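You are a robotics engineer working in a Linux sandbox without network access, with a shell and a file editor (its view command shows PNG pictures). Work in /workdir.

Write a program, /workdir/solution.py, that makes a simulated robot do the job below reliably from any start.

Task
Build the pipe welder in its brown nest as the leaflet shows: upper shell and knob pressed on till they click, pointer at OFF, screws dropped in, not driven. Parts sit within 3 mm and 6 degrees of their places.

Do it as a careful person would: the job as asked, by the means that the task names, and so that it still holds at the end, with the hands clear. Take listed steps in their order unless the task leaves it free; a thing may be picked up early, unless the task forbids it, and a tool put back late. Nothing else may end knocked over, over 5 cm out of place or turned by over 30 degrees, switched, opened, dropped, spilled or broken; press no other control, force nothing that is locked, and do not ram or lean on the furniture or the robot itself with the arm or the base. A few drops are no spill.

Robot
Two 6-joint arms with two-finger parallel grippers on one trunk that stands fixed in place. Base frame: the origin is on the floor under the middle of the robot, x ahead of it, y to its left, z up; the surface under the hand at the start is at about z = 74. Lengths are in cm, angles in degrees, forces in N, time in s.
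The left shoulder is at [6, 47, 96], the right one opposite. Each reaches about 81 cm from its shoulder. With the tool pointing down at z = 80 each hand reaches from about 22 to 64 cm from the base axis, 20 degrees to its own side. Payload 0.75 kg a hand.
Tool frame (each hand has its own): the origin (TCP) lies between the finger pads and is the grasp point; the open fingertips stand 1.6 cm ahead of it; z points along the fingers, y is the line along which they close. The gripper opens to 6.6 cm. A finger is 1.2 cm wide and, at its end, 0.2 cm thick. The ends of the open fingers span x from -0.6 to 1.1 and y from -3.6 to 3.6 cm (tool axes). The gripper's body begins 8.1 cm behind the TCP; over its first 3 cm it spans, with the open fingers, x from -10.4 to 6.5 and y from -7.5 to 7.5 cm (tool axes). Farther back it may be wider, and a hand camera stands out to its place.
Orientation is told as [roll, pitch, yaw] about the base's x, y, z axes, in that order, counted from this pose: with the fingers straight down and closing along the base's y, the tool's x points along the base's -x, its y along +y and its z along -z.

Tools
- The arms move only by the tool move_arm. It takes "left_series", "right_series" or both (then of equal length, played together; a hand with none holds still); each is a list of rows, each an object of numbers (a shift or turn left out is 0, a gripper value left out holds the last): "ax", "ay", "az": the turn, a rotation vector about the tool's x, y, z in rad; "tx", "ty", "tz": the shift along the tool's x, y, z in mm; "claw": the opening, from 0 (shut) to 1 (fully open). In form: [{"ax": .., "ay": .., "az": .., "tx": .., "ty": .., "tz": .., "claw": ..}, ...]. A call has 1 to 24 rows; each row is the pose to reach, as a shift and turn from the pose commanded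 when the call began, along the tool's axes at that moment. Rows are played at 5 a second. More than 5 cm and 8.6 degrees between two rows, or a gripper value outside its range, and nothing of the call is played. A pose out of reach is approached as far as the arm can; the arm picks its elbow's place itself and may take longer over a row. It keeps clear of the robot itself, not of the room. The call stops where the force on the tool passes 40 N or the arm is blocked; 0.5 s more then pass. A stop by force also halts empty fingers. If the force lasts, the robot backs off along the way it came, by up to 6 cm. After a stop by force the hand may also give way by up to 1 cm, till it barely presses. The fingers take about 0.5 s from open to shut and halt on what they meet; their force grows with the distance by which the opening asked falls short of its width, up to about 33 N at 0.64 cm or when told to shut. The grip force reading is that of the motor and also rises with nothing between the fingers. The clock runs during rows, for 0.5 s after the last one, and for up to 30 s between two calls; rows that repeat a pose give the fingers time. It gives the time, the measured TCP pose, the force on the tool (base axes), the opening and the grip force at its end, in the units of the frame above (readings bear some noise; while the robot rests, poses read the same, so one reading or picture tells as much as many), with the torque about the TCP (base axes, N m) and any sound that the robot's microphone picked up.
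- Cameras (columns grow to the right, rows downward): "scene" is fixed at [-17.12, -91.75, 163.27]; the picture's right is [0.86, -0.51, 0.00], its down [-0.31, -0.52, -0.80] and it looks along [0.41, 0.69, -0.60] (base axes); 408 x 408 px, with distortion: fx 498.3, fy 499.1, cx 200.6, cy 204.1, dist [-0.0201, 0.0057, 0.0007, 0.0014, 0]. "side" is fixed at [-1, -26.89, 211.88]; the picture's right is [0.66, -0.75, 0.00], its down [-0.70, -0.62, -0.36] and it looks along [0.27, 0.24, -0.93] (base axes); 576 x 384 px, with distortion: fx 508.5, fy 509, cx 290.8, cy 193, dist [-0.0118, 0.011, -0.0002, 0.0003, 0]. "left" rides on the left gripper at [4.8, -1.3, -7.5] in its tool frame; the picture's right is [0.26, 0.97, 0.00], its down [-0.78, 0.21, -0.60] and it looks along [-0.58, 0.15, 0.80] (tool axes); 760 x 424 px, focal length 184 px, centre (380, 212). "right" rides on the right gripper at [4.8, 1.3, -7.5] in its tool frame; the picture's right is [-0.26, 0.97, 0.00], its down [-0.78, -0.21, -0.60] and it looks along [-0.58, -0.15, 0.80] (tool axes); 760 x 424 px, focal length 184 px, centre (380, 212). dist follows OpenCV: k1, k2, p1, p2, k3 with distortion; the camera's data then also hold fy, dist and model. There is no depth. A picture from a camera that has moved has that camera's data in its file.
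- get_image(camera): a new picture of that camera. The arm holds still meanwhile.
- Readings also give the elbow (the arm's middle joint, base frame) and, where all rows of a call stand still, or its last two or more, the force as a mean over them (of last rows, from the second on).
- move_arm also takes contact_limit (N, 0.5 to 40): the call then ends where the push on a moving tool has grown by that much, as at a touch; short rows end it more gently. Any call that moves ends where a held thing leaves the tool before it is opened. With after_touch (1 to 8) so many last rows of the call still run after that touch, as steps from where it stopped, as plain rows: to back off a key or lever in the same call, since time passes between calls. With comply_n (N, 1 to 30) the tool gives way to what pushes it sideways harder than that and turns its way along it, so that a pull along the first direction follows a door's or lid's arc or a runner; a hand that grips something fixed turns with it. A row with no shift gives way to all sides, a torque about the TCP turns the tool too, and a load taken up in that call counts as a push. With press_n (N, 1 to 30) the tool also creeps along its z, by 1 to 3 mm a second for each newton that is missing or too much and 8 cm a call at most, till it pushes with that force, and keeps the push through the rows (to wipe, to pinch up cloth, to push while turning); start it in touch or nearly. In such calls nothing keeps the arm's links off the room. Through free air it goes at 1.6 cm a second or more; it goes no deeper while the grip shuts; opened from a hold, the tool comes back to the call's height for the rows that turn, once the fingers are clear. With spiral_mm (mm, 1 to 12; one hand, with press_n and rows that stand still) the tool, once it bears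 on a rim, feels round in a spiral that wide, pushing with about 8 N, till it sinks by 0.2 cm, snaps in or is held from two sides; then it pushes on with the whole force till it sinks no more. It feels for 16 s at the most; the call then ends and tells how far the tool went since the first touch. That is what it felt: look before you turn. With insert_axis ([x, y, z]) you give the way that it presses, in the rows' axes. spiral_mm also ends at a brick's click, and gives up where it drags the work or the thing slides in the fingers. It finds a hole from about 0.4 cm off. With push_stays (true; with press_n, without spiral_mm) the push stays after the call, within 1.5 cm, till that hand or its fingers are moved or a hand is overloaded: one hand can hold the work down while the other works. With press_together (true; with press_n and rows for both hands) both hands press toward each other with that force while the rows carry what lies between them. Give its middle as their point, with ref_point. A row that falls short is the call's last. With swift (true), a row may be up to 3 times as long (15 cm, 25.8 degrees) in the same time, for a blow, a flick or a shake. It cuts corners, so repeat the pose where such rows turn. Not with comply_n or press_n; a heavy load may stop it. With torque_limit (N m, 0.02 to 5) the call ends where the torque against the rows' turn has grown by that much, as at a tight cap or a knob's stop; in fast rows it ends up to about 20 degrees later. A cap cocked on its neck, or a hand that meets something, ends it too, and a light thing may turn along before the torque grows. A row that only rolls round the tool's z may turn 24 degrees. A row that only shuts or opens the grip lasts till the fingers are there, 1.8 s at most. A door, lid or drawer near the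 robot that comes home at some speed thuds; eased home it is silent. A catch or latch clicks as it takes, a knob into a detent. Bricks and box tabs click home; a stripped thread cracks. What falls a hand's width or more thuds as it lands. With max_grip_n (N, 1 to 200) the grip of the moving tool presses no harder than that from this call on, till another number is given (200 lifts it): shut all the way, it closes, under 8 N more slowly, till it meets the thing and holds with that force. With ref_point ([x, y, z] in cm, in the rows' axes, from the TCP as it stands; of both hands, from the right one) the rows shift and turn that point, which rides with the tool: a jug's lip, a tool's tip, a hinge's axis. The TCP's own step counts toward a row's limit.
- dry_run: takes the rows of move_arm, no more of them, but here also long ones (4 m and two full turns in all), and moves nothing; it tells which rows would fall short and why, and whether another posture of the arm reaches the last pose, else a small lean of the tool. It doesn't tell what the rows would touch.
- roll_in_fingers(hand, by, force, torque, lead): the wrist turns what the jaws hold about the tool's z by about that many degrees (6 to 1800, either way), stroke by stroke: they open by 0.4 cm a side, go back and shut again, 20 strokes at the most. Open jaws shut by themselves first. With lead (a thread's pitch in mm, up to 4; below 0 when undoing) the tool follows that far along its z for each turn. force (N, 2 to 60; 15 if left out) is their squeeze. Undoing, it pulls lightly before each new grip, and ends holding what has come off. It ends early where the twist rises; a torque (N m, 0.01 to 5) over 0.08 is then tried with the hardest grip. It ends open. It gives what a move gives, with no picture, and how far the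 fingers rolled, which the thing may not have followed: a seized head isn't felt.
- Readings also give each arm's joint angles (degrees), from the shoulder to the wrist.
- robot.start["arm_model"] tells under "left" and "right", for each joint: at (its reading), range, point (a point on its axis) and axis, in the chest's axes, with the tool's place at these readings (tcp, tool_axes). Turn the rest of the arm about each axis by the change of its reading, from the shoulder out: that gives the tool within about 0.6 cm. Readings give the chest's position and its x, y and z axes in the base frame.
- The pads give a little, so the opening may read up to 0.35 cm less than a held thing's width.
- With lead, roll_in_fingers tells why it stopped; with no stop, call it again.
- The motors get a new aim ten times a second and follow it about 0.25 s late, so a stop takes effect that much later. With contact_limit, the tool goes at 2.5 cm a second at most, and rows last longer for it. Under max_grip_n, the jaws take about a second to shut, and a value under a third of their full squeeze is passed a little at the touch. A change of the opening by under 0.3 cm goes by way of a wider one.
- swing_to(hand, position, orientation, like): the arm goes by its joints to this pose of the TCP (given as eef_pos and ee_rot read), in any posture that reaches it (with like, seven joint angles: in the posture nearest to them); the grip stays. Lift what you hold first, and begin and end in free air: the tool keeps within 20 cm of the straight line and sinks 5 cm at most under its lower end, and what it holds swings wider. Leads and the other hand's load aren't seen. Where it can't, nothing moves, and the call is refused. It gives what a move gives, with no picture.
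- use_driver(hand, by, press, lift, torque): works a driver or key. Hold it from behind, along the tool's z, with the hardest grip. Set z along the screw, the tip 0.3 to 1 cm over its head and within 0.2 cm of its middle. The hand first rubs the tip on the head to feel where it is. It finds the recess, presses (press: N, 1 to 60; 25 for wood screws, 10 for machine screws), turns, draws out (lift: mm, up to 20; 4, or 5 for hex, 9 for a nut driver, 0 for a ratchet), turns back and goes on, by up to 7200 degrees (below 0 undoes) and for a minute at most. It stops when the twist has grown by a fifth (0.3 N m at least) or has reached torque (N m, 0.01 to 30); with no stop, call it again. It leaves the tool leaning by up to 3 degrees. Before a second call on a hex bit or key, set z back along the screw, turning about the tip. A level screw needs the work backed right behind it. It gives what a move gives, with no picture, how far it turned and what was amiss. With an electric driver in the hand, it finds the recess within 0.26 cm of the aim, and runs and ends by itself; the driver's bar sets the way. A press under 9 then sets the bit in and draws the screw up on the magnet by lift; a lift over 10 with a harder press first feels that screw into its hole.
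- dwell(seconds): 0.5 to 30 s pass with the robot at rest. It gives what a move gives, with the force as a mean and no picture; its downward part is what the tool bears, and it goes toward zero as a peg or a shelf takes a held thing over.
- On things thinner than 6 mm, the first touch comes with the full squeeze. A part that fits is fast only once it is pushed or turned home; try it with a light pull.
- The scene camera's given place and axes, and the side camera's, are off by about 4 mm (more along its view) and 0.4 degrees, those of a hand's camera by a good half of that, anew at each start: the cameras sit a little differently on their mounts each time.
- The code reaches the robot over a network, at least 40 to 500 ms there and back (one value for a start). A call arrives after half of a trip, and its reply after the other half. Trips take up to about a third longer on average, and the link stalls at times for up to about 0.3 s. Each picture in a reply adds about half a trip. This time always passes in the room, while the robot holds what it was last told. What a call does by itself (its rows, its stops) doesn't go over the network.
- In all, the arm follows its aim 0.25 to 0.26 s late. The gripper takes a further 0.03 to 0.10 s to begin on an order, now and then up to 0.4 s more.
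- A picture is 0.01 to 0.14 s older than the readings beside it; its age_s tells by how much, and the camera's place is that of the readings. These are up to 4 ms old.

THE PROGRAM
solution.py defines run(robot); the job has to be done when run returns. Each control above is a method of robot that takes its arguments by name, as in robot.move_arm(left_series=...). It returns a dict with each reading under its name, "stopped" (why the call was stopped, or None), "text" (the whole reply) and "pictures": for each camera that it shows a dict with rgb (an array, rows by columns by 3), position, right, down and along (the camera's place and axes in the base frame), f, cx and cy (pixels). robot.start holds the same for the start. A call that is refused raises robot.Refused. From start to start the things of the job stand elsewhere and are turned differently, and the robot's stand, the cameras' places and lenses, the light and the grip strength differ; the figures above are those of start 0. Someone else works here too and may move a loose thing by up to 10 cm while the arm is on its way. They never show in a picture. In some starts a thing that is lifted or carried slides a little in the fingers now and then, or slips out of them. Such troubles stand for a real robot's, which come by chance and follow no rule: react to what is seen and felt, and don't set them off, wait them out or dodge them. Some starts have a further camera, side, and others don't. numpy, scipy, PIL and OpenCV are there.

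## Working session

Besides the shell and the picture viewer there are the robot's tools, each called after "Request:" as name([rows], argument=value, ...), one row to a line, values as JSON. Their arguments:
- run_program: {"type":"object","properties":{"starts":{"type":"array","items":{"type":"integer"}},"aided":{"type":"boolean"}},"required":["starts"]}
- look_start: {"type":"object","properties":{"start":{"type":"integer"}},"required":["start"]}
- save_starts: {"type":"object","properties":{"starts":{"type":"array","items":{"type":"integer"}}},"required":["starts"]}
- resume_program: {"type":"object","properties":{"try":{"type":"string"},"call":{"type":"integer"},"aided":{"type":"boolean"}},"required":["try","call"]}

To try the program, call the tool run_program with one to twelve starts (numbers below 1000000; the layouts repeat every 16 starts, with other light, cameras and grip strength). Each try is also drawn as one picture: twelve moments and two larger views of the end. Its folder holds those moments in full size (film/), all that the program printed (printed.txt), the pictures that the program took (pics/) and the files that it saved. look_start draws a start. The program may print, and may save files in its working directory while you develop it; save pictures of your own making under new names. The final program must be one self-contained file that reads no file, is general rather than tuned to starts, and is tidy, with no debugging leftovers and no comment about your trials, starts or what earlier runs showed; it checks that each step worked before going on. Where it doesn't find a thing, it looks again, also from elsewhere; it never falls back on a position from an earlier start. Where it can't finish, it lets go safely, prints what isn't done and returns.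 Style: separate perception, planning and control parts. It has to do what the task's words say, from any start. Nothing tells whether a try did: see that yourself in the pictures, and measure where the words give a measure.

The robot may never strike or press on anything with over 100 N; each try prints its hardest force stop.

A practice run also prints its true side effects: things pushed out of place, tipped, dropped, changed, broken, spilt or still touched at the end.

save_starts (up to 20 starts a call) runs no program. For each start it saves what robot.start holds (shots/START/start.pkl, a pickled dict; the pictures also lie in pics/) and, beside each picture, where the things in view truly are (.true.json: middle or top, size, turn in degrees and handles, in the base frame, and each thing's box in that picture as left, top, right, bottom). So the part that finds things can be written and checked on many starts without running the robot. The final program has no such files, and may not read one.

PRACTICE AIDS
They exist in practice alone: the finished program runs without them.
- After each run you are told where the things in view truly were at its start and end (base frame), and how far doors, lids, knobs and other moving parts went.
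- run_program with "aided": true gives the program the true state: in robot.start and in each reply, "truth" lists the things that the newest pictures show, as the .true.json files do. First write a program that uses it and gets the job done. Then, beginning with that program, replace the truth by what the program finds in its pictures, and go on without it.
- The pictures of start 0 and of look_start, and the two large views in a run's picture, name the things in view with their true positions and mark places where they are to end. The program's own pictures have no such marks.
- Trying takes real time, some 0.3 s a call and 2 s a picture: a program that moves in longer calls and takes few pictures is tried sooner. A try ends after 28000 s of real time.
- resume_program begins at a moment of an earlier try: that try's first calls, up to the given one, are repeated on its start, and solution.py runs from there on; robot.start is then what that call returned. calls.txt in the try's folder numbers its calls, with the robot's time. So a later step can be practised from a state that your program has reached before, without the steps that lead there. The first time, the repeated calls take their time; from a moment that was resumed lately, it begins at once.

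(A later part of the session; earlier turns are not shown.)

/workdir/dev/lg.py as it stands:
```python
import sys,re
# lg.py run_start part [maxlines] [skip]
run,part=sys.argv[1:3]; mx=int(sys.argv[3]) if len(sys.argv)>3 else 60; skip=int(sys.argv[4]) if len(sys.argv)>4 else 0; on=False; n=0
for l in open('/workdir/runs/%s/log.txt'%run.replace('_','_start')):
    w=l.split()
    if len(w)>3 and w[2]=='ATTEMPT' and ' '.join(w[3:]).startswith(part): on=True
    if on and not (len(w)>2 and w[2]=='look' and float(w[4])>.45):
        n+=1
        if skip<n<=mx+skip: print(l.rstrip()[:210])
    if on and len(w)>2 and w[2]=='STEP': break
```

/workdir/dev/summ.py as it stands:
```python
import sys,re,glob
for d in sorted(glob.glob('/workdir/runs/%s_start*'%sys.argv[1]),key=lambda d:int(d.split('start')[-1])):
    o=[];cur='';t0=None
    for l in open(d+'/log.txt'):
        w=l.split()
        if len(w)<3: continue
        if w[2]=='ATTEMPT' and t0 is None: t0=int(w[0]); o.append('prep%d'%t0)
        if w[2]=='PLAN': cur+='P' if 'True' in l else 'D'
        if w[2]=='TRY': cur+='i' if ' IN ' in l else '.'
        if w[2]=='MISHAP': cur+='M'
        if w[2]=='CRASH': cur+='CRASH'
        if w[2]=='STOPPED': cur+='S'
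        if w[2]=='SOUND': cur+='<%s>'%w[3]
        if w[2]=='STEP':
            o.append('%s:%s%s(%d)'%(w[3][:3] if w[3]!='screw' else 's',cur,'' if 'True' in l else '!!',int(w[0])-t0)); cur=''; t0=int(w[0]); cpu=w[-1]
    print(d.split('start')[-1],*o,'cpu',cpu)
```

Request:
run_program(starts=[56,57,58,59,60,61,62,63,64,65,66,67], aided=true)

```text
start 56: the program ran to its end; ended at 1730 s after 1180 calls; force stops 0; side effects: none; picture: runs/032_start56/film.png
truly, at the start (base frame, cm): lower shell middle [30.8, 32.6, 74.9], turned 174.0 degrees; heater unit middle [36.4, 15.2, 75.9], turned 8.0 degrees; green indicator middle [42.7, -36.6, 76.2], turned -90.0 degrees; red indicator middle [42.7, -41.2, 76.2], turned -90.0 degrees; lamp keeper middle [25.5, -29.7, 74.6], turned -149.0 degrees; shaft bush middle [63.3, -46.6, 74.6], turned -110.0 degrees; dial thermostat middle [38.4, -51.1, 76.4], turned 112.0 degrees; terminal block middle [61.9, -31.3, 75.0], turned 74.0 degrees; blue capacitor middle [52.2, -26.8, 75.0], turned 19.0 degrees; rocker switch middle [57.4, -36.9, 75.1], turned -45.0 degrees; mains inlet middle [25.4, -20.0, 74.8], turned 70.0 degrees; mica shield middle [53.4, -48.0, 76.0], turned -90.0 degrees; shell screw middle [52.7, -6.0, 75.7], turned -90.0 degrees; shell screw middle [52.7, -9.5, 75.7], turned -90.0 degrees; upper shell middle [29.2, -43.3, 74.9], turned -89.0 degrees; pointer knob middle [47.4, -52.7, 75.4], turned -164.0 degrees
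truly, at the end (base frame, cm): lower shell middle [39.2, -21.2, 75.9], turned -90.0 degrees; heater unit middle [42.0, -6.3, 76.9], turned -89.0 degrees; green indicator middle [42.7, -17.4, 76.5], turned -91.0 degrees; red indicator middle [41.4, -17.3, 76.5], turned -67.0 degrees; lamp keeper middle [42.1, -17.4, 76.5], turned 87.0 degrees; dial thermostat middle [36.9, -16.3, 77.5], turned -90.0 degrees; terminal block middle [41.9, -20.6, 76.4], turned 90.0 degrees; blue capacitor middle [41.9, -22.5, 76.4], turned 90.0 degrees; rocker switch middle [43.5, -24.6, 77.0], turned -1.0 degrees; mains inlet middle [41.7, -27.8, 77.0], turned -90.0 degrees; mica shield middle [42.0, -15.3, 76.8], turned -90.0 degrees; shell screw middle [44.1, -16.5, 78.2], turned -105.0 degrees; shell screw middle [39.4, -16.1, 78.2], turned -130.0 degrees; shell screw middle [34.6, -15.1, 79.0], turned -153.0 degrees; upper shell middle [39.2, -21.2, 77.9], turned -90.0 degrees; pointer knob middle [36.4, -16.4, 79.7], turned -91.0 degrees
bad ['screw 5']

start 57: the program ran to its end; ended at 1640 s after 943 calls; force stops 0; side effects: none; picture: runs/032_start57/film.png
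truly, at the start (base frame, cm): lower shell middle [25.8, 23.3, 74.9], turned 98.0 degrees; heater unit middle [44.0, 20.0, 75.8], turned 6.0 degrees; green indicator middle [37.7, -31.6, 76.2], turned -90.0 degrees; red indicator middle [37.7, -36.2, 76.2], turned -90.0 degrees; lamp keeper middle [57.3, -37.2, 74.6], turned -140.0 degrees; shaft bush middle [53.4, -47.0, 74.6], turned 39.0 degrees; dial thermostat middle [22.2, -26.3, 76.1], turned 34.0 degrees; terminal block middle [33.5, -44.1, 75.0], turned -177.0 degrees; blue capacitor middle [45.4, -39.0, 75.6], turned 99.0 degrees; rocker switch middle [41.0, -33.5, 75.4], turned 146.0 degrees; mains inlet middle [44.4, -22.4, 74.8], turned 168.0 degrees; mica shield middle [48.4, -43.0, 76.0], turned -90.0 degrees; shell screw middle [47.7, -1.0, 75.7], turned -90.0 degrees; shell screw middle [47.7, -4.5, 75.7], turned -90.0 degrees; shell screw middle [47.7, -8.0, 75.7], turned -90.0 degrees; shell screw middle [47.7, -11.5, 75.7], turned -90.0 degrees
truly, at the end (base frame, cm): lower shell middle [34.2, -16.2, 75.9], turned -90.0 degrees; heater unit middle [37.0, -1.2, 76.9], turned -90.0 degrees; green indicator middle [37.7, -12.4, 76.5], turned -96.0 degrees; red indicator middle [36.4, -12.3, 76.5], turned -53.0 degrees; lamp keeper middle [37.0, -12.3, 76.5], turned -95.0 degrees; shaft bush middle [31.5, -11.2, 77.5], turned 87.0 degrees; dial thermostat middle [32.0, -11.3, 77.5], turned -90.0 degrees; terminal block middle [36.9, -15.6, 76.4], turned 90.0 degrees; blue capacitor middle [36.9, -17.4, 76.4], turned 90.0 degrees; rocker switch middle [38.4, -19.6, 77.0], turned -1.0 degrees; mains inlet middle [36.7, -22.8, 77.0], turned -90.0 degrees; mica shield middle [37.1, -10.3, 76.8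], turned -90.0 degrees; shell screw middle [39.1, -11.5, 78.2], turned -106.0 degrees; shell screw middle [34.4, -11.0, 78.2], turned -79.0 degrees; shell screw middle [29.3, -10.0, 78.2], turned -150.0 degrees; shell screw middle [29.2, -12.8, 78.2], turned -60.0 degrees
bad ['screw 5']

start 58: the program ran to its end; ended at 1543 s after 932 calls; force stops 1, the hardest at 40 N; side effects: none; picture: runs/032_start58/film.png
truly, at the start (base frame, cm): lower shell middle [33.0, 40.2, 74.9], turned -102.0 degrees; heater unit middle [55.0, 22.7, 75.8], turned -65.0 degrees; green indicator middle [47.7, -21.6, 76.2], turned -90.0 degrees; red indicator middle [47.7, -26.2, 76.2], turned -90.0 degrees; lamp keeper middle [61.5, -12.2, 74.6], turned 168.0 degrees; shaft bush middle [62.9, -22.2, 74.6], turned -85.0 degrees; dial thermostat middle [53.5, -22.9, 76.7], turned -152.0 degrees; terminal block middle [51.4, -37.5, 75.6], turned -27.0 degrees; blue capacitor middle [55.0, -39.8, 74.4], turned 91.0 degrees; rocker switch middle [67.8, -37.9, 74.8], turned -177.0 degrees; mains inlet middle [30.3, -5.6, 74.8], turned -99.0 degrees; mica shield middle [58.4, -33.0, 76.0], turned -90.0 degrees; upper shell middle [34.0, -29.4, 74.9], turned -94.0 degrees; pointer knob middle [46.9, -31.0, 75.4], turned -126.0 degrees; black test lead middle [38.7, -52.6, 74.2]; black test plug middle [52.1, -50.0, 74.6], turned -90.0 degrees
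truly, at the end (base frame, cm): lower shell middle [44.2, -6.3, 75.9], turned -90.0 degrees; heater unit middle [47.0, 8.6, 76.9], turned -90.0 degrees; lamp keeper middle [47.0, -2.4, 76.5], turned 86.0 degrees; shaft bush middle [41.4, -1.3, 77.5], turned 10.0 degrees; dial thermostat middle [41.9, -1.3, 77.5], turned -90.0 degrees; terminal block middle [46.9, -5.7, 76.4], turned 89.0 degrees; blue capacitor middle [46.9, -7.5, 76.4], turned -91.0 degrees; rocker switch middle [48.4, -9.6, 77.0], turned 0.0 degrees; mains inlet middle [46.7, -12.8, 77.0], turned -91.0 degrees; mica shield middle [47.0, -0.4, 76.8], turned -90.0 degrees; shell screw middle [39.4, -0.1, 78.2], turned -1.0 degrees; shell screw middle [39.3, -3.0, 78.2], turned -61.0 degrees; upper shell middle [44.2, -6.3, 77.9], turned -90.0 degrees; pointer knob middle [41.4, -1.3, 79.7], turned -90.0 degrees; black test lead middle [38.7, -52.6, 74.2]; green test lead middle [38.7, -63.4, 74.2]
bad ['screw 5']

start 59: the program ran to its end; ended at 1516 s after 1036 calls; force stops 0; side effects: none; picture: runs/032_start59/film.png
truly, at the start (base frame, cm): lower shell middle [30.6, 24.2, 74.9], turned -100.0 degrees; heater unit middle [43.5, 14.9, 76.4], turned 93.0 degrees; green indicator middle [42.7, -31.6, 76.2], turned -90.0 degrees; red indicator middle [42.7, -36.2, 76.2], turned -90.0 degrees; lamp keeper middle [57.6, -47.4, 75.0], turned -89.0 degrees; shaft bush middle [51.0, -19.4, 74.6], turned 139.0 degrees; dial thermostat middle [27.5, -5.8, 76.1], turned 127.0 degrees; terminal block middle [56.6, -36.9, 75.6], turned 118.0 degrees; blue capacitor middle [38.7, -46.2, 75.3], turned 97.0 degrees; rocker switch middle [55.2, -20.1, 74.8], turned 100.0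 degrees; mains inlet middle [30.6, -30.1, 74.8], turned 29.0 degrees; mica shield middle [53.4, -43.0, 76.0], turned -90.0 degrees; upper shell middle [29.6, -40.4, 74.9], turned -91.0 degrees; pointer knob middle [38.5, -40.6, 75.1], turned -119.0 degrees; black test plug middle [47.1, -60.0, 74.6], turned -90.0 degrees; leaflet middle [72.4, -8.4, 87.3], turned -102.0 degrees
truly, at the end (base frame, cm): lower shell middle [39.2, -16.2, 75.9], turned -90.0 degrees; heater unit middle [42.0, -1.3, 76.9], turned -90.0 degrees; green indicator middle [42.7, -12.4, 76.5], turned -106.0 degrees; red indicator middle [41.4, -12.3, 76.5], turned -53.0 degrees; lamp keeper middle [42.0, -12.4, 76.5], turned -93.0 degrees; shaft bush middle [36.4, -11.3, 77.5], turned 155.0 degrees; dial thermostat middle [36.9, -11.3, 77.5], turned -90.0 degrees; terminal block middle [41.9, -15.6, 76.4], turned -89.0 degrees; blue capacitor middle [41.9, -17.5, 76.4], turned 90.0 degrees; rocker switch middle [43.4, -19.6, 77.0], turned 0.0 degrees; mains inlet middle [41.7, -22.8, 77.0], turned -90.0 degrees; mica shield middle [42.0, -10.4, 76.8], turned -90.0 degrees; shell screw middle [39.4, -11.0, 78.2], turned -104.0 degrees; shell screw middle [34.4, -10.1, 78.2], turned -150.0 degrees; upper shell middle [39.2, -16.2, 77.9], turned -90.0 degrees; pointer knob middle [36.4, -11.3, 79.7], turned -89.0 degrees
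bad []

start 60: the program ran to its end; ended at 1516 s after 946 calls; force stops 0; side effects: none; picture: runs/032_start60/film.png
truly, at the start (base frame, cm): lower shell middle [35.7, 19.0, 74.9], turned -14.0 degrees; heater unit middle [53.4, 19.8, 76.1], turned -57.0 degrees; red indicator middle [47.7, -36.2, 76.2], turned -90.0 degrees; lamp keeper middle [61.0, -21.6, 74.6], turned -46.0 degrees; shaft bush middle [37.7, -49.6, 74.6], turned 154.0 degrees; dial thermostat middle [30.5, -24.9, 76.1], turned 86.0 degrees; terminal block middle [60.8, -3.3, 75.0], turned -87.0 degrees; blue capacitor middle [31.8, -20.4, 75.0], turned 176.0 degrees; rocker switch middle [30.8, 0.0, 74.8], turned -56.0 degrees; mains inlet middle [57.1, -27.5, 74.7], turned 75.0 degrees; mica shield middle [58.4, -43.0, 76.0], turned -90.0 degrees; upper shell middle [37.1, -39.5, 74.9], turned -88.0 degrees; pointer knob middle [52.4, -43.5, 75.4], turned 83.0 degrees
truly, at the end (base frame, cm): lower shell middle [44.2, -16.2, 75.9], turned -90.0 degrees; heater unit middle [47.0, -1.3, 76.9], turned -90.0 degrees; green indicator middle [47.7, -12.4, 76.5], turned -98.0 degrees; red indicator middle [46.4, -12.3, 76.5], turned -67.0 degrees; lamp keeper middle [47.0, -12.4, 76.5], turned -93.0 degrees; shaft bush middle [41.4, -11.3, 77.5], turned -159.0 degrees; dial thermostat middle [41.9, -11.3, 77.5], turned -90.0 degrees; terminal block middle [46.9, -15.6, 76.4], turned -89.0 degrees; blue capacitor middle [46.9, -17.4, 76.4], turned -90.0 degrees; rocker switch middle [48.4, -19.6, 77.0], turned 0.0 degrees; mains inlet middle [46.7, -22.8, 77.0], turned -91.0 degrees; mica shield middle [47.0, -10.4, 76.8], turned -90.0 degrees; shell screw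 middle [44.4, -11.1, 78.2], turned -135.0 degrees; shell screw middle [39.4, -10.0, 78.2], turned -120.0 degrees; shell screw middle [39.3, -12.9, 78.2], turned -77.0 degrees; upper shell middle [44.2, -16.2, 77.9], turned -90.0 degrees
bad []

start 61: the program ran to its end; ended at 1951 s after 1116 calls; force stops 0; side effects: none; picture: runs/032_start61/film.png
truly, at the start (base frame, cm): lower shell middle [30.4, 42.9, 74.9], turned 162.0 degrees; heater unit middle [47.2, 28.9, 76.3], turned 77.0 degrees; green indicator middle [42.7, -16.6, 76.2], turned -90.0 degrees; red indicator middle [42.7, -21.2, 76.2], turned -90.0 degrees; lamp keeper middle [55.6, -32.9, 75.2], turned 13.0 degrees; shaft bush middle [57.9, -19.0, 74.6], turned 93.0 degrees; dial thermostat middle [32.4, -34.1, 76.1], turned 49.0 degrees; terminal block middle [61.2, -19.9, 75.0], turned 91.0 degrees; blue capacitor middle [42.4, -12.2, 74.4], turned 8.0 degrees; rocker switch middle [62.0, -27.0, 74.8], turned -98.0 degrees; mains inlet middle [57.6, -28.5, 75.1], turned -94.0 degrees; mica shield middle [53.4, -28.0, 76.0], turned -90.0 degrees; upper shell middle [27.0, -22.9, 74.9], turned -91.0 degrees; pointer knob middle [40.3, -30.1, 75.4], turned 73.0 degrees; leaflet middle [70.3, 12.4, 87.3], turned -87.0 degrees; black test lead middle [33.7, -47.6, 74.2]
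truly, at the end (base frame, cm): lower shell middle [39.2, -1.2, 75.9], turned -90.0 degrees; heater unit middle [42.0, 13.7, 76.9], turned -90.0 degrees; lamp keeper middle [42.0, 2.7, 76.5], turned 88.0 degrees; dial thermostat middle [36.9, 3.7, 77.5], turned -90.0 degrees; blue capacitor middle [41.8, -2.5, 76.4], turned 90.0 degrees; rocker switch middle [43.4, -4.7, 77.0], turned -2.0 degrees; mains inlet middle [41.6, -7.9, 77.0], turned -90.0 degrees; mica shield middle [42.0, 4.7, 76.8], turned -90.0 degrees; shell screw middle [44.1, 3.4, 78.2], turned -106.0 degrees; shell screw middle [34.3, 5.0, 78.2], turned -94.0 degrees; shell screw middle [34.2, 2.1, 78.2], turned -88.0 degrees; shell screw middle [35.9, -26.8, 74.2], turned 5.0 degrees; upper shell middle [39.2, -1.2, 77.9], turned -90.0 degrees; pointer knob middle [36.4, 3.7, 79.7], turned -90.0 degrees; black test lead middle [33.7, -47.6, 74.2]; green test lead middle [33.7, -58.4, 74.2]
bad ['screw 2', 'screw 5']

start 62: the program ran to its end; ended at 1422 s after 903 calls; force stops 0; side effects: none; picture: runs/032_start62/film.png
truly, at the start (base frame, cm): lower shell middle [32.1, 30.4, 74.9], turned -65.0 degrees; heater unit middle [48.0, 28.2, 76.2], turned -69.0 degrees; green indicator middle [42.7, -26.6, 76.2], turned -90.0 degrees; red indicator middle [42.7, -31.2, 76.2], turned -90.0 degrees; lamp keeper middle [23.0, -15.8, 74.6], turned -85.0 degrees; shaft bush middle [39.7, -29.6, 75.2], turned -84.0 degrees; dial thermostat middle [44.2, -45.5, 76.1], turned -66.0 degrees; terminal block middle [56.1, -21.3, 75.0], turned 73.0 degrees; blue capacitor middle [52.7, -16.9, 75.0], turned -31.0 degrees; rocker switch middle [28.5, -14.2, 74.8], turned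 149.0 degrees; mains inlet middle [22.5, -21.1, 74.8], turned 10.0 degrees; mica shield middle [53.4, -38.0, 76.0], turned -90.0 degrees; upper shell middle [30.2, -35.2, 74.9], turned -88.0 degrees; pointer knob middle [52.7, -42.1, 75.4], turned -23.0 degrees; leaflet middle [71.1, 0.3, 87.3], turned -97.0 degrees
truly, at the end (base frame, cm): lower shell middle [39.2, -11.2, 75.9], turned -90.0 degrees; heater unit middle [42.0, 3.7, 76.9], turned -90.0 degrees; lamp keeper middle [42.1, -7.3, 76.5], turned 87.0 degrees; shaft bush middle [36.4, -6.3, 77.5], turned -38.0 degrees; dial thermostat middle [36.9, -6.3, 77.5], turned -91.0 degrees; terminal block middle [41.8, -10.6, 76.4], turned -90.0 degrees; blue capacitor middle [41.9, -12.5, 76.4], turned -90.0 degrees; rocker switch middle [43.4, -14.6, 77.0], turned -1.0 degrees; mains inlet middle [41.6, -17.8, 77.0], turned -90.0 degrees; mica shield middle [42.0, -5.4, 76.8], turned -91.0 degrees; shell screw middle [34.4, -5.0, 78.2], turned -151.0 degrees; shell screw middle [34.2, -7.8, 78.2], turned -86.0 degrees; shell screw middle [46.6, -13.8, 76.3], turned -105.0 degrees; upper shell middle [39.2, -11.2, 77.9], turned -90.0 degrees; pointer knob middle [36.4, -6.3, 79.7], turned -90.0 degrees; black test lead middle [33.7, -57.6, 74.2]
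bad ['screw 5']

start 63: the program ran to its end; ended at 1458 s after 841 calls; force stops 0; side effects: none; picture: runs/032_start63/film.png
truly, at the start (base frame, cm): lower shell middle [33.6, 28.4, 74.9], turned -77.0 degrees; heater unit middle [54.8, 29.2, 76.0], turned 164.0 degrees; green indicator middle [47.7, -21.6, 76.2], turned -90.0 degrees; red indicator middle [47.7, -26.2, 76.2], turned -90.0 degrees; lamp keeper middle [66.4, -33.3, 74.6], turned -67.0 degrees; shaft bush middle [58.8, -23.6, 75.2], turned -59.0 degrees; dial thermostat middle [56.0, -11.8, 76.1], turned -13.0 degrees; terminal block middle [68.9, -26.2, 75.0], turned -83.0 degrees; blue capacitor middle [29.6, 4.1, 75.0], turned -106.0 degrees; rocker switch middle [30.8, -2.7, 74.8], turned 149.0 degrees; mains inlet middle [27.5, -15.6, 74.8], turned -67.0 degrees; mica shield middle [58.4, -33.0, 76.0], turned -90.0 degrees; upper shell middle [34.9, -30.6, 74.9], turned 105.0 degrees; pointer knob middle [49.2, -34.2, 75.4], turned -5.0 degrees
truly, at the end (base frame, cm): lower shell middle [44.2, -6.2, 75.9], turned -90.0 degrees; heater unit middle [46.8, 8.8, 76.9], turned -89.0 degrees; lamp keeper middle [46.9, -2.3, 76.5], turned -93.0 degrees; shaft bush middle [41.4, -1.2, 77.5], turned -60.0 degrees; dial thermostat middle [41.9, -1.2, 77.5], turned -90.0 degrees; terminal block middle [46.8, -5.5, 76.4], turned -90.0 degrees; blue capacitor middle [46.8, -7.4, 76.4], turned -90.0 degrees; rocker switch middle [48.4, -9.6, 77.0], turned 0.0 degrees; mains inlet middle [46.7, -12.8, 77.0], turned -90.0 degrees; shell screw middle [44.3, -1.1, 78.2], turned -75.0 degrees; shell screw middle [39.2, 0.0, 78.2], turned -59.0 degrees; upper shell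 middle [44.2, -6.2, 77.9], turned -89.0 degrees; pointer knob middle [41.4, -1.2, 79.7], turned -90.0 degrees; black test lead middle [38.7, -52.6, 74.2]; green test lead middle [38.7, -63.4, 74.2]; black test plug middle [52.1, -50.0, 74.6], turned -90.0 degrees
bad ['screw 1', 'screw 5']

start 64: the program ran to its end; ended at 1627 s after 872 calls; force stops 0; side effects: none; picture: runs/032_start64/film.png
truly, at the start (base frame, cm): lower shell middle [32.2, 34.4, 74.9], turned -92.0 degrees; heater unit middle [55.9, 24.5, 75.8], turned 88.0 degrees; lamp keeper middle [28.6, -10.1, 74.6], turned -45.0 degrees; shaft bush middle [42.8, -27.2, 74.6], turned -102.0 degrees; dial thermostat middle [55.0, -13.7, 76.1], turned -174.0 degrees; terminal block middle [63.6, -31.3, 75.0], turned 80.0 degrees; blue capacitor middle [35.0, -38.5, 75.0], turned -126.0 degrees; rocker switch middle [41.3, -18.4, 74.8], turned -116.0 degrees; mains inlet middle [60.5, -11.7, 74.8], turned 171.0 degrees; mica shield middle [58.4, -33.0, 76.0], turned -90.0 degrees; upper shell middle [34.9, -28.7, 74.9], turned -90.0 degrees; pointer knob middle [52.2, -37.9, 75.4], turned 94.0 degrees
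truly, at the end (base frame, cm): lower shell middle [44.2, -6.3, 75.9], turned -90.0 degrees; heater unit middle [47.0, 8.6, 76.9], turned -90.0 degrees; lamp keeper middle [47.0, -2.4, 76.5], turned 90.0 degrees; shaft bush middle [41.3, -1.3, 77.5], turned -162.0 degrees; dial thermostat middle [41.9, -1.3, 77.5], turned -90.0 degrees; terminal block middle [46.8, -5.7, 76.4], turned 90.0 degrees; blue capacitor middle [46.8, -7.5, 76.4], turned -90.0 degrees; rocker switch middle [48.3, -9.7, 77.0], turned 0.0 degrees; mains inlet middle [46.6, -12.9, 77.0], turned -90.0 degrees; mica shield middle [47.0, -0.4, 76.8], turned -90.0 degrees; shell screw middle [44.4, -1.2, 78.2], turned -76.0 degrees; shell screw middle [39.3, -0.1, 78.2], turned -43.0 degrees; upper shell middle [44.2, -6.3, 77.9], turned -90.0 degrees; pointer knob middle [41.4, -1.3, 79.7], turned -90.0 degrees; black test lead middle [38.7, -52.6, 74.2]; green test lead middle [38.7, -63.4, 74.2]
bad ['screw 5']

start 65: the program ran to its end; ended at 1456 s after 821 calls; force stops 0; side effects: none; picture: runs/032_start65/film.png
truly, at the start (base frame, cm): lower shell middle [31.7, 28.6, 74.9], turned -90.0 degrees; heater unit middle [48.2, 17.2, 75.8], turned -42.0 degrees; green indicator middle [42.7, -26.6, 76.2], turned -90.0 degrees; red indicator middle [42.7, -31.2, 76.2], turned -90.0 degrees; lamp keeper middle [31.9, -37.4, 74.6], turned -10.0 degrees; shaft bush middle [48.3, -24.5, 75.2], turned 22.0 degrees; dial thermostat middle [58.2, -8.1, 76.1], turned 19.0 degrees; terminal block middle [24.6, -11.0, 75.0], turned -118.0 degrees; blue capacitor middle [58.0, -38.3, 74.4], turned -12.0 degrees; rocker switch middle [64.6, -31.5, 74.8], turned -14.0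 degrees; mains inlet middle [49.8, -28.5, 75.4], turned 2.0 degrees; mica shield middle [53.4, -38.0, 76.0], turned -90.0 degrees; shell screw middle [52.7, 4.0, 75.7], turned -90.0 degrees; shell screw middle [52.7, 0.5, 75.7], turned -90.0 degrees; upper shell middle [28.5, -25.6, 74.9], turned 85.0 degrees; pointer knob middle [45.1, -35.5, 75.4], turned -10.0 degrees
truly, at the end (base frame, cm): lower shell middle [39.2, -11.2, 75.9], turned -90.0 degrees; heater unit middle [41.9, 3.7, 76.9], turned -90.0 degrees; lamp keeper middle [42.0, -7.3, 76.5], turned -92.0 degrees; shaft bush middle [36.3, -6.3, 77.5], turned 54.0 degrees; dial thermostat middle [36.8, -6.3, 77.5], turned -90.0 degrees; terminal block middle [41.9, -10.6, 76.4], turned 90.0 degrees; rocker switch middle [43.4, -14.6, 77.0], turned 0.0 degrees; mains inlet middle [41.7, -17.8, 77.0], turned -90.0 degrees; shell screw middle [39.3, -6.0, 78.2], turned -90.0 degrees; shell screw middle [34.3, -5.0, 78.2], turned -154.0 degrees; shell screw middle [34.2, -7.9, 78.2], turned -84.0 degrees; upper shell middle [39.2, -11.2, 77.9], turned -90.0 degrees; pointer knob middle [36.3, -6.3, 79.7], turned -90.0 degrees; black test lead middle [33.7, -57.6, 74.2]; black test plug middle [47.1, -55.0, 74.6], turned -90.0 degrees; black test plug middle [47.1, -60.2, 74.6], turned -90.0 degrees
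bad ['screw 5']

start 66: the program ran to its end; ended at 1701 s after 978 calls; force stops 0; side effects: none; picture: runs/032_start66/film.png
truly, at the start (base frame, cm): lower shell middle [30.3, 34.2, 74.9], turned -156.0 degrees; heater unit middle [45.8, 12.2, 75.8], turned 0.0 degrees; green indicator middle [42.7, -26.6, 76.2], turned -90.0 degrees; red indicator middle [42.7, -31.2, 76.2], turned -90.0 degrees; lamp keeper middle [63.0, -34.9, 74.6], turned -105.0 degrees; shaft bush middle [35.9, -23.2, 74.6], turned 17.0 degrees; dial thermostat middle [50.8, -29.1, 76.7], turned 13.0 degrees; terminal block middle [56.3, -20.1, 75.0], turned 28.0 degrees; blue capacitor middle [47.9, -0.7, 75.0], turned -85.0 degrees; rocker switch middle [38.4, -27.8, 74.8], turned -172.0 degrees; mains inlet middle [67.7, -32.4, 74.8], turned -8.0 degrees; mica shield middle [53.4, -38.0, 76.0], turned -90.0 degrees; shell screw middle [52.7, 4.0, 75.7], turned -90.0 degrees; shell screw middle [52.7, 0.5, 75.7], turned -90.0 degrees; upper shell middle [28.2, -34.4, 74.9], turned -103.0 degrees; pointer knob middle [47.5, -36.8, 75.4], turned 108.0 degrees
truly, at the end (base frame, cm): lower shell middle [39.2, -11.3, 75.9], turned -90.0 degrees; heater unit middle [42.0, 3.7, 76.9], turned -90.0 degrees; lamp keeper middle [42.0, -7.4, 76.5], turned -93.0 degrees; shaft bush middle [36.5, -6.3, 77.5], turned 46.0 degrees; terminal block middle [41.9, -10.7, 76.4], turned 91.0 degrees; blue capacitor middle [41.9, -12.5, 76.4], turned -90.0 degrees; rocker switch middle [43.4, -14.6, 77.0], turned 0.0 degrees; mains inlet middle [41.7, -17.8, 77.0], turned -91.0 degrees; mica shield middle [42.1, -5.4, 76.8], turned -90.0 degrees; shell screw middle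 [44.2, -6.6, 78.2], turned -90.0 degrees; shell screw middle [39.4, -6.1, 78.2], turned -96.0 degrees; shell screw middle [34.4, -5.0, 78.2], turned -150.0 degrees; shell screw middle [34.2, -7.9, 78.2], turned -91.0 degrees; upper shell middle [39.2, -11.3, 77.9], turned -90.0 degrees; pointer knob middle [36.4, -6.3, 79.7], turned 90.0 degrees; black test lead middle [33.7, -57.6, 74.2]
bad []

start 67: the program ran to its end; ended at 1323 s after 860 calls; force stops 0; side effects: none; picture: runs/032_start67/film.png
truly, at the start (base frame, cm): lower shell middle [30.7, 33.2, 74.9], turned -100.0 degrees; heater unit middle [48.4, 28.9, 76.0], turned 105.0 degrees; green indicator middle [42.7, -16.6, 76.2], turned -90.0 degrees; red indicator middle [42.7, -21.2, 76.2], turned -90.0 degrees; lamp keeper middle [23.2, -2.0, 74.6], turned -72.0 degrees; shaft bush middle [47.6, 6.2, 74.6], turned -27.0 degrees; dial thermostat middle [47.8, -22.5, 76.7], turned 51.0 degrees; terminal block middle [57.5, -6.9, 75.0], turned -38.0 degrees; blue capacitor middle [35.6, -29.9, 75.0], turned 140.0 degrees; rocker switch middle [65.0, -21.0, 74.8], turned -8.0 degrees; mains inlet middle [53.1, -10.1, 74.8], turned 12.0 degrees; mica shield middle [53.4, -28.0, 76.0], turned -90.0 degrees; upper shell middle [29.2, -17.6, 74.9], turned -100.0 degrees; pointer knob middle [44.6, -27.6, 75.4], turned -97.0 degrees; leaflet middle [72.1, 8.5, 87.3], turned -86.0 degrees
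truly, at the end (base frame, cm): lower shell middle [39.2, -1.2, 75.9], turned -90.0 degrees; heater unit middle [42.0, 13.7, 76.9], turned -90.0 degrees; lamp keeper middle [42.1, 2.7, 76.5], turned 86.0 degrees; dial thermostat middle [36.9, 3.7, 77.5], turned -90.0 degrees; terminal block middle [41.9, -0.6, 76.4], turned -91.0 degrees; blue capacitor middle [41.9, -2.5, 76.4], turned -90.0 degrees; rocker switch middle [43.4, -4.6, 77.0], turned -1.0 degrees; mains inlet middle [41.6, -7.8, 77.0], turned -91.0 degrees; shell screw middle [39.4, 4.0, 78.2], turned -91.0 degrees; shell screw middle [34.4, 5.1, 78.2], turned -94.0 degrees; shell screw middle [34.3, 2.2, 78.2], turned -90.0 degrees; upper shell middle [39.2, -1.2, 77.9], turned -91.0 degrees; pointer knob middle [36.4, 3.8, 79.7], turned -90.0 degrees; black test lead middle [33.7, -47.6, 74.2]; green test lead middle [33.7, -58.4, 74.2]; black test plug middle [47.1, -45.0, 74.6], turned -90.0 degrees
bad ['screw 5']
```

```bash
cd /workdir && python dev/summ.py 032
```

```text
56 prep80 low:DPi(117) red:Pi(34) gre:Pi(29) lam:Pi(58) mic:Pi(40) dia:Pi(54) sha:Pi(52) ter:P.i(55) blu:Pi(54) roc:P...i(90) mai:Pi(53) hea:PSMPi(140) upp:P..i<snap>(121) poi:Pi<snap>(38) s:PMPMPi(90) s:P.i(53) s:PMP............i.iSMiiMi(331) s:P..i(66) s:PMDMDMDPMPMPM!!(166) cpu 130.48
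57 prep92 low:DPi(132) red:Pi(39) gre:Pi(32) lam:Pi(66) mic:P.....i(116) dia:Pi(56) sha:PMPi(107) ter:Pi(61) blu:Pi(52) roc:Pi(66) mai:P.i(72) hea:Pi(74) upp:Pi<snap>(72) poi:Pi<snap>(44) s:P.....i(131) s:Pi(46) s:P..i(80) s:Pi(49) s:PMPiPMPMPMPMPM!!(244) cpu 124.70
58 prep84 low:Pi(76) red:Pi(39) gre:Pi(40) lam:P.i(97) mic:P.i(51) dia:Pi(52) sha:DPi(96) ter:Pi(53) blu:DPi(107) roc:DPi(97) mai:Pi(59) hea:Pi(55) upp:Pi<snap>(50) poi:Pi<snap>(48) s:Pi(48) s:P..i(64) s:PSMPSMPSMP.iSM(163) s:Pi(54) s:PMDM!!(197) cpu 145.97
59 prep78 low:DPi(124) red:Pi(35) gre:Pi(37) lam:Pi(49) mic:Pi(35) dia:P.i(66) sha:Pi(49) ter:P...ii(93) blu:PiiiPM(126) roc:Pi(56) mai:P.i(63) hea:Pi(55) upp:PiPii<snap>(190) poi:Pi<snap>(44) s:P.i(52) s:Pi(40) s:Pi(39) s:Pi(42) s:PMDMPSMDPMP...i(237) cpu 131.67
60 prep84 low:DPi(132) red:Pi(34) gre:Pi(29) lam:P.i(68) mic:P.....i(102) dia:P.i(80) sha:Pi(45) ter:PMDPi(121) blu:Pi(53) roc:Pi(59) mai:DDPi(156) hea:P.i(94) upp:Pi<snap>(85) poi:Pi<snap>(49) s:P.i(57) s:Pi(43) s:P..i(66) s:Pi(44) s:PMP.i(111) cpu 124.52
61 prep82 low:Pi(81) red:Pi(37) gre:Pi(35) lam:Pi(75) mic:P...i(83) dia:P.i(85) sha:DMDS<thud>MPi(213) ter:Pi(49) blu:DP......MP.i(241) roc:P.i....MPi(176) mai:Pi(55) hea:Pi(63) upp:Pi<snap>(81) poi:Pi<snap>(52) s:Pi(52) s:PSMPMPMPMPMPMPM!!(143) s:Pi(56) s:Pi(40) s:PMDMDMDMDMDMD!!(247) cpu 189.80
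62 prep82 low:PMDPi(145) red:Pi(31) gre:Pi(30) lam:Pi(56) mic:P.i(48) dia:P.i(71) sha:Pi(44) ter:P.i(64) blu:Pi(53) roc:Pi(52) mai:Pi(53) hea:Pi(54) upp:Pi<snap>(64) poi:Pi<snap>(56) s:P.i(57) s:P.i(53) s:PMPi(66) s:Pi(38) s:PMMM!!(292) cpu 148.64
63 prep85 low:Pi(82) red:Pi(43) gre:Pi(37) lam:Pii(71) mic:P.i(57) dia:Pi(61) sha:Pi(45) ter:P.i.i(101) blu:Pi(61) roc:Pi(56) mai:Pi(48) hea:Pi(61) upp:Pi<snap>(80) poi:Pi<snap>(45) s:P.SMDMDMDMDMDMDM!!(187) s:Pi(54) s:Pi(46) s:P.i(70) s:PMDMDMDMDMDMDM!!(158) cpu 119.25
64 prep96 low:PSMPMPi(181) red:Pi(40) gre:Pi(40) lam:Pi(69) mic:Pi...i(126) dia:Pi(65) sha:Pi(52) ter:Pi(63) blu:Pi(58) roc:Pi(60) mai:Pi(68) hea:Pi(63) upp:Pi<snap>(64) poi:Pi<snap>(51) s:Pi(60) s:Pi(48) s:Pi(52) s:Pi(59) s:PSMDMDSMDMDPMPM!!(303) cpu 125.89
65 prep89 low:DPi(132) red:Pi(37) gre:Pi(34) lam:Pi(59) mic:P.i(52) dia:DP.i(116) sha:Pi(50) ter:P.i(74) blu:DDPi(156) roc:Pi(56) mai:Pi(63) hea:Pi(69) upp:Pi<snap>(69) poi:Pi<snap>(46) s:P.i(67) s:Pi(40) s:Pi(53) s:Pi(50) s:PMDMDMDMDMDMDM!!(136) cpu 122.99
66 prep96 low:Pi(91) red:Pi(44) gre:Pi(35) lam:P.i(72) mic:P.i(56) dia:Pi(61) sha:Pi(55) ter:Pi(58) blu:Pi(58) roc:P.i(85) mai:Pi(62) hea:Pi(68) upp:PiPiiPi<snap>(359) poi:Pi<snap>(46) s:P..i(85) s:P.i(63) s:P..i(98) s:Pi(51) s:PMPi(152) cpu 110.78
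67 prep78 low:Pi(79) red:Pi(32) gre:Pi(32) lam:Pi(65) mic:P.i(54) dia:Pi(60) sha:P.i(68) ter:P...i(85) blu:Pi(53) roc:Pi(50) mai:P.i(62) hea:Pi(53) upp:Pi<snap>(73) poi:Pi<snap>(47) s:Pi(44) s:Pi(36) s:Pi(37) s:P..i(68) s:PMPMPMPM!!(235) cpu 127.79
```

```bash
cd /workdir && grep -h "found pointer" runs/032_start66/log.txt; python dev/lg.py 032_66 "pointer knob" 30; grep -h "TRUTH pointer" runs/032*/log.txt; echo; grep -h TRUTH runs/032*/log.txt | awk '{gsub(/[\[\]]/,""); n=NF; tilt=$n; yaw=$(n-2); z=$(n-4); y=$(n-5); x=$(n-6); if (tilt>3 || yaw>4 || yaw<-4 || x*x+y*y+z*z>0.045) print}' | grep -v "screw 5"
```

```text
96 c52 found pointer knob sc 1.9 q 0.70 sup 0.40 [33.81 8.26 1.38] yaw 107 lean 0 #11
1200 c654 ATTEMPT pointer knob 0
1210 c658 close pointer knob sc 1.7 q 0.60 sup 0.35 [0.2 -0.0 0.1|-0.1 0.1 -151.0] lean 0 #116
1210 c658 PLAN pointer knob right 0.56 0 0 True 1.58
1216 c660 measure pointer knob 0.25 200 [0.6 0.0 -0.0|-0.0 -0.0 0.2] #117
1216 c660 shows pointer knob 0.54 of 5.5
1221 c662 near pointer knob 2.36 [-0.04 0.04 0.04] 1.90
1222 c663 grip pointer knob 0.48 32.50 1.40
1225 c665 held pointer knob 0.37 104 [-0.3 0.0 0.0|-0.0 -0.3 -0.0]  #118
1229 c667 measure upper shell 0.77 254 [0.2 -0.0 -0.1|-0.0 0.0 -0.3] #119
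1229 c667 held pointer knob 0.34 104 [-0.0 0.0 0.0|-0.1 0.2 0.0]  #120
1238 c672 TRY pointer knob IN (0.9 -0.2 -3.2 F2)
1238 c673 held pointer knob 0.35 103 [-0.0 0.0 -0.0|-0.0 0.1 0.0]  #121
1238 c673 in (0.9 -0.2 -3.2 F2) 0.15
1240 c674 SOUND snap
1241 c675 down (0.2 -0.6 -6.1 F8)
1243 c677 open 1.76 1.77 0.10 0.10
1246 c680 standing pointer knob sc 0.7 q 0.30 sup 0.38 [-0.0 0.3 -0.2|0.0 0.3 -0.2] True #122
1246 c680 STEP pointer knob True cpu 96.14
1100 c696 TRUTH pointer knob [-0.01 0.02 0.00] yaw 0 tilt 0 

464 c271 TRUTH shaft bush -0.11 0.02 0.06 yaw -5 tilt 0 
663 c397 TRUTH rocker switch 0.12 0.21 0.02 yaw 0 tilt 0 
1158 c727 TRUTH screw 2 -0.06 -0.08 -0.03 yaw 5 tilt 0 
1489 c1026 TRUTH screw 3 0.17 0.25 0.74 yaw -3 tilt 85 
1555 c1086 TRUTH screw 4 -0.04 0.12 -0.06 yaw -1 tilt 5 
336 c180 TRUTH lamp keeper 0.02 0.04 0.02 yaw -7 tilt 0 
535 c296 TRUTH shaft bush 0.09 -0.05 0.05 yaw -6 tilt 180 
1152 c743 TRUTH screw 1 -0.05 -0.02 -0.04 yaw 1 tilt 5 
574 c332 TRUTH shaft bush -0.01 -0.05 0.06 yaw 6 tilt 0 
1248 c731 TRUTH screw 1 -0.03 -0.06 -0.04 yaw -6 tilt 4 
691 c368 TRUTH shaft bush -0.00 -0.01 0.07 yaw 0 tilt 180 
981 c537 TRUTH blue capacitor -0.06 -0.07 0.08 yaw -1 tilt 180 
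1603 c901 TRUTH screw 2 0.55 4.72 -0.04 yaw -1 tilt 0 
1659 c942 TRUTH screw 3 0.01 0.05 -0.06 yaw -4 tilt 5 
507 c299 TRUTH shaft bush -0.02 0.07 0.05 yaw 7 tilt 0 
1013 c643 TRUTH screw 2 0.02 0.11 -0.06 yaw -7 tilt 0 
1120 c634 TRUTH screw 1 4.31 4.89 -4.04 yaw -6 tilt 86 
1315 c712 TRUTH screw 4 0.06 0.04 -0.06 yaw -4 tilt 4 
569 c307 TRUTH shaft bush 0.06 -0.06 0.05 yaw -7 tilt 0 
799 c428 TRUTH blue capacitor -0.02 0.05 0.07 yaw 1 tilt 180 
918 c490 TRUTH mains inlet -0.13 0.17 0.01 yaw 0 tilt 0 
1262 c714 TRUTH screw 3 0.01 -0.02 -0.06 yaw -4 tilt 5 
1312 c752 TRUTH screw 4 -0.02 0.01 -0.05 yaw 6 tilt 0 
1394 c786 TRUTH screw 2 0.02 0.07 -0.05 yaw -6 tilt 0 
1543 c888 TRUTH screw 4 -0.14 -0.01 -0.06 yaw -2 tilt 4 
```

```bash
cd /workdir && for s in 57 63 65; do echo "=== $s"; python dev/lg.py 032_$s "screw 5" 45 | grep -v " look " | cut -c1-170; done
```

```text
=== 57
1387 c812 ATTEMPT screw 5 0
1387 c812 PLAN screw 5 right 0.55 16 0 True 9.50
1392 c814 measure screw 5 0.53 39 [0.1 -0.0 0.0|-0.0 0.0 0.0] #155
1399 c819 near screw 5 1.60 [0.16 0.02 0.02] -1.50
1400 c820 grip screw 5 0.43 11.80 -0.50
1404 c823 out [-0.07 -0.05 1.26] [0.20 0.90 -4.20] 0.43 11.50
1405 c824 DEVDROP [7.05 13.49 6.00]
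1408 c826 MISHAP the screw 5 slipped out
1408 c826 ATTEMPT screw 5 1
1417 c831 litter 0.35 [8.73 12.34 0.62] 87.14
1427 c835 share [0.00 0.00] 0.16 0.12 0.03 76.88
1427 c835 share [0.00 0.00] 0.07 0.04 24.98 78.04
1427 c835 share [0.00 0.00] 0.09 0.05 24.99 78.02
1427 c835 share [0.00 0.00] 0.03 0.02 44.99 78.05
1427 c835 share [0.00 0.00] 0.01 0.01 44.98 78.08
1427 c835 standing screw 5 sc 0.1 q -0.77 sup 0.16 [0.2 0.1 0.1|-0.1 0.1 -0.0] False #156
1427 c835 litter 0.29 [11.74 4.41 4.18] 88.17
1438 c839 share [0.19 0.37] 0.05 0.04 0.00 74.40
1438 c839 share [0.20 0.99] 0.08 0.04 0.00 74.85
1438 c839 share [0.16 1.00] 0.08 0.05 0.00 75.30
1438 c839 share [0.20 0.11] 0.07 0.04 25.00 76.21
1438 c839 share [0.16 0.98] 0.06 0.03 25.00 76.21
1438 c839 standing screw 5 sc 0.0 q -0.52 sup 0.08 [0.0 0.9 9.1|-0.0 0.6 0.0] False #157
1438 c839 litter 0.34 [8.71 12.52 0.62] 87.14
1452 c849 litter 0.58 [8.32 10.78 0.22] 87.14
1464 c853 litter 0.91 [8.22 10.77 0.22] 87.14
1464 c853 PLAN screw 5 right 0.55 52 0 True 87.30
1474 c856 measure screw 5 0.51 60 [0.1 -0.2 -0.0|0.0 -0.0 -0.2] #158
1483 c862 near screw 5 1.05 [0.01 -0.08 -0.04] -2.60
1488 c866 grip screw 5 0.43 11.70 1.00
1493 c870 out [0.06 -0.07 1.44] [2.00 1.40 -3.90] 0.43 11.00
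1500 c873 rod 0.47 [-0.08 0.34] 0.71 13.18 #159
1503 c875 measure upper shell 0.75 267 [0.6 0.2 0.2|0.0 -0.0 -0.2] #160
1517 c887 TRY screw 5 IN [-0.60 -0.84] (0.8 -0.8 -5.0 F2)
1517 c888 hole [-0.13 0.19] 0.79 0.47 (0.8 -0.7 -5.0 F2) #161
1524 c893 down (2.2 0.6 -12.4 F4)
1527 c895 open 1.75 1.76 0.00 -2.50
1530 c898 share [0.22] 0.20 0.18 0.03 76.90
1530 c898 share [0.05] 0.10 0.07 45.03 78.08
1530 c898 share [0.19] 0.11 0.07 0.03 77.35
1530 c898 share [0.10] 0.11 0.07 45.01 78.11
1530 c898 share [0.16] 0.19 0.12 44.99 78.76
1530 c898 standing screw 5 sc 0.2 q -0.60 sup 0.20 [0.0 0.1 -0.0|-0.1 0.1 -0.0] False #162
1530 c898 ATTEMPT screw 5 2
=== 63
1290 c767 ATTEMPT screw 5 0
1290 c767 PLAN screw 5 right 0.55 24 0 True 13.66
1294 c769 measure screw 5 0.27 37 [0.1 -0.0 0.0|0.0 0.0 -0.0] #140
1303 c776 near screw 5 1.60 [-0.29 -0.00 -0.36] 1.40
1305 c777 grip screw 5 0.44 13.80 1.30
1310 c782 out [0.33 0.07 1.60] [-2.80 -2.60 -3.10] 0.44 13.80
1312 c783 DEVDROP [6.94 14.22 5.91]
1314 c785 MISHAP the screw 5 slipped out
1314 c785 ATTEMPT screw 5 1
1323 c790 litter 0.65 [8.68 16.35 0.22] 87.14
1323 c790 PLAN screw 5 right 0.30 52 0 False 89.83
1332 c793 measure screw 5 0.28 61 [-0.3 0.4 -0.0|-0.0 -0.0 -0.1] #141
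1332 c793 shows screw 5 -0.24 of 0.8
1332 c793 MISHAP the screw 5 isn't where it was
1332 c793 ATTEMPT screw 5 2
1348 c800 litter 0.81 [8.60 16.34 0.22] 87.14
1348 c800 PLAN screw 5 right 0.30 52 0 False 99.84
1355 c802 measure screw 5 0.20 58 [-0.2 -0.0 -0.0|0.0 -0.0 0.1] #142
1355 c802 shows screw 5 -0.23 of 0.8
1355 c802 MISHAP the screw 5 isn't where it was
1355 c802 ATTEMPT screw 5 3
1372 c809 litter 0.76 [8.60 16.39 0.22] 87.14
1372 c809 PLAN screw 5 right 0.30 52 0 False 109.83
1379 c811 measure screw 5 0.22 59 [-0.2 0.1 -0.0|-0.0 -0.0 0.1] #143
1379 c811 shows screw 5 -0.24 of 0.9
1379 c811 MISHAP the screw 5 isn't where it was
1379 c811 ATTEMPT screw 5 4
1395 c818 litter 0.72 [8.62 16.38 0.22] 87.14
1395 c818 PLAN screw 5 right 0.30 52 0 False 119.81
1402 c820 measure screw 5 0.20 56 [-0.1 0.1 -0.0|-0.0 -0.0 -0.0] #144
1402 c820 shows screw 5 -0.26 of 0.8
1402 c820 MISHAP the screw 5 isn't where it was
1402 c820 ATTEMPT screw 5 5
1419 c827 litter 0.69 [8.62 16.38 0.22] 87.14
1419 c827 PLAN screw 5 right 0.30 52 0 False 129.84
1425 c829 measure screw 5 0.22 56 [-0.4 0.2 -0.0|-0.0 -0.0 0.1] #145
1425 c829 shows screw 5 -0.20 of 0.8
1425 c829 MISHAP the screw 5 isn't where it was
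1425 c829 ATTEMPT screw 5 6
1442 c836 litter 0.67 [8.65 16.35 0.22] 87.14
1442 c836 PLAN screw 5 right 0.30 52 0 False 139.83
1448 c838 measure screw 5 0.22 57 [-0.2 0.2 -0.0|-0.0 -0.0 -0.2] #146
1448 c838 shows screw 5 -0.23 of 0.8
1448 c838 MISHAP the screw 5 isn't where it was
1448 c838 TRUTH screw 5 [-5.66 6.40 -4.06] yaw -6 tilt 86
=== 65
1312 c752 ATTEMPT screw 5 0
1312 c752 PLAN screw 5 right 0.55 16 0 True 8.97
1315 c754 measure screw 5 0.44 41 [0.2 -0.3 0.0|0.0 0.0 -0.0] #144
1327 c762 near screw 5 1.60 [0.05 -0.00 -0.03] 0.60
1328 c763 grip screw 5 0.43 13.80 0.50
1333 c767 out [-0.10 -0.05 1.46] [1.50 0.60 -2.90] 0.43 13.60
1337 c769 DEVDROP [10.96 7.42 7.13]
1339 c771 MISHAP the screw 5 slipped out
1339 c771 ATTEMPT screw 5 1
1348 c776 litter 0.62 [12.26 9.12 0.22] 87.14
1348 c776 PLAN screw 5 right 0.55 90 0 False 33.28
1353 c778 measure screw 5 0.34 74 [-0.1 -0.6 -0.0|-0.0 0.0 -0.1] #145
1353 c778 shows screw 5 0.09 of 0.9
1353 c778 MISHAP the screw 5 isn't where it was
1353 c778 ATTEMPT screw 5 2
1367 c784 litter 0.80 [12.34 9.15 0.22] 87.14
1367 c784 PLAN screw 5 right 0.30 70 0 False 38.56
1372 c786 measure screw 5 0.20 63 [-0.1 -0.2 -0.0|-0.0 0.0 0.1] #146
1372 c786 shows screw 5 -0.13 of 0.9
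1372 c786 MISHAP the screw 5 isn't where it was
1372 c786 ATTEMPT screw 5 3
1386 c792 litter 0.82 [12.35 9.18 0.22] 87.14
1386 c792 PLAN screw 5 right 0.55 90 0 False 43.28
1391 c794 measure screw 5 0.23 71 [-0.3 -0.1 -0.0|-0.0 0.0 0.0] #147
1391 c794 shows screw 5 0.01 of 0.8
1391 c794 MISHAP the screw 5 isn't where it was
1391 c794 ATTEMPT screw 5 4
1405 c800 litter 0.80 [12.47 9.12 0.22] 87.14
1405 c800 PLAN screw 5 right 0.30 70 0 False 48.56
1410 c802 measure screw 5 0.25 61 [-0.1 0.1 -0.0|0.0 0.0 -0.1] #148
1410 c802 shows screw 5 -0.12 of 0.9
1410 c802 MISHAP the screw 5 isn't where it was
1410 c802 ATTEMPT screw 5 5
1424 c808 litter 0.80 [12.31 9.18 0.22] 87.14
1424 c808 PLAN screw 5 right 0.55 70 0 False 50.34
1429 c810 measure screw 5 0.20 71 [-0.3 -0.4 -0.0|0.0 0.0 0.1] #149
1429 c810 shows screw 5 -0.16 of 0.9
1429 c810 MISHAP the screw 5 isn't where it was
1429 c810 ATTEMPT screw 5 6
1443 c816 litter 0.83 [12.32 9.18 0.22] 87.14
1443 c816 PLAN screw 5 right 0.55 90 0 False 58.28
1448 c818 measure screw 5 0.29 75 [-0.6 -0.2 -0.0|-0.0 0.0 -0.1] #150
1448 c818 shows screw 5 0.06 of 0.9
```

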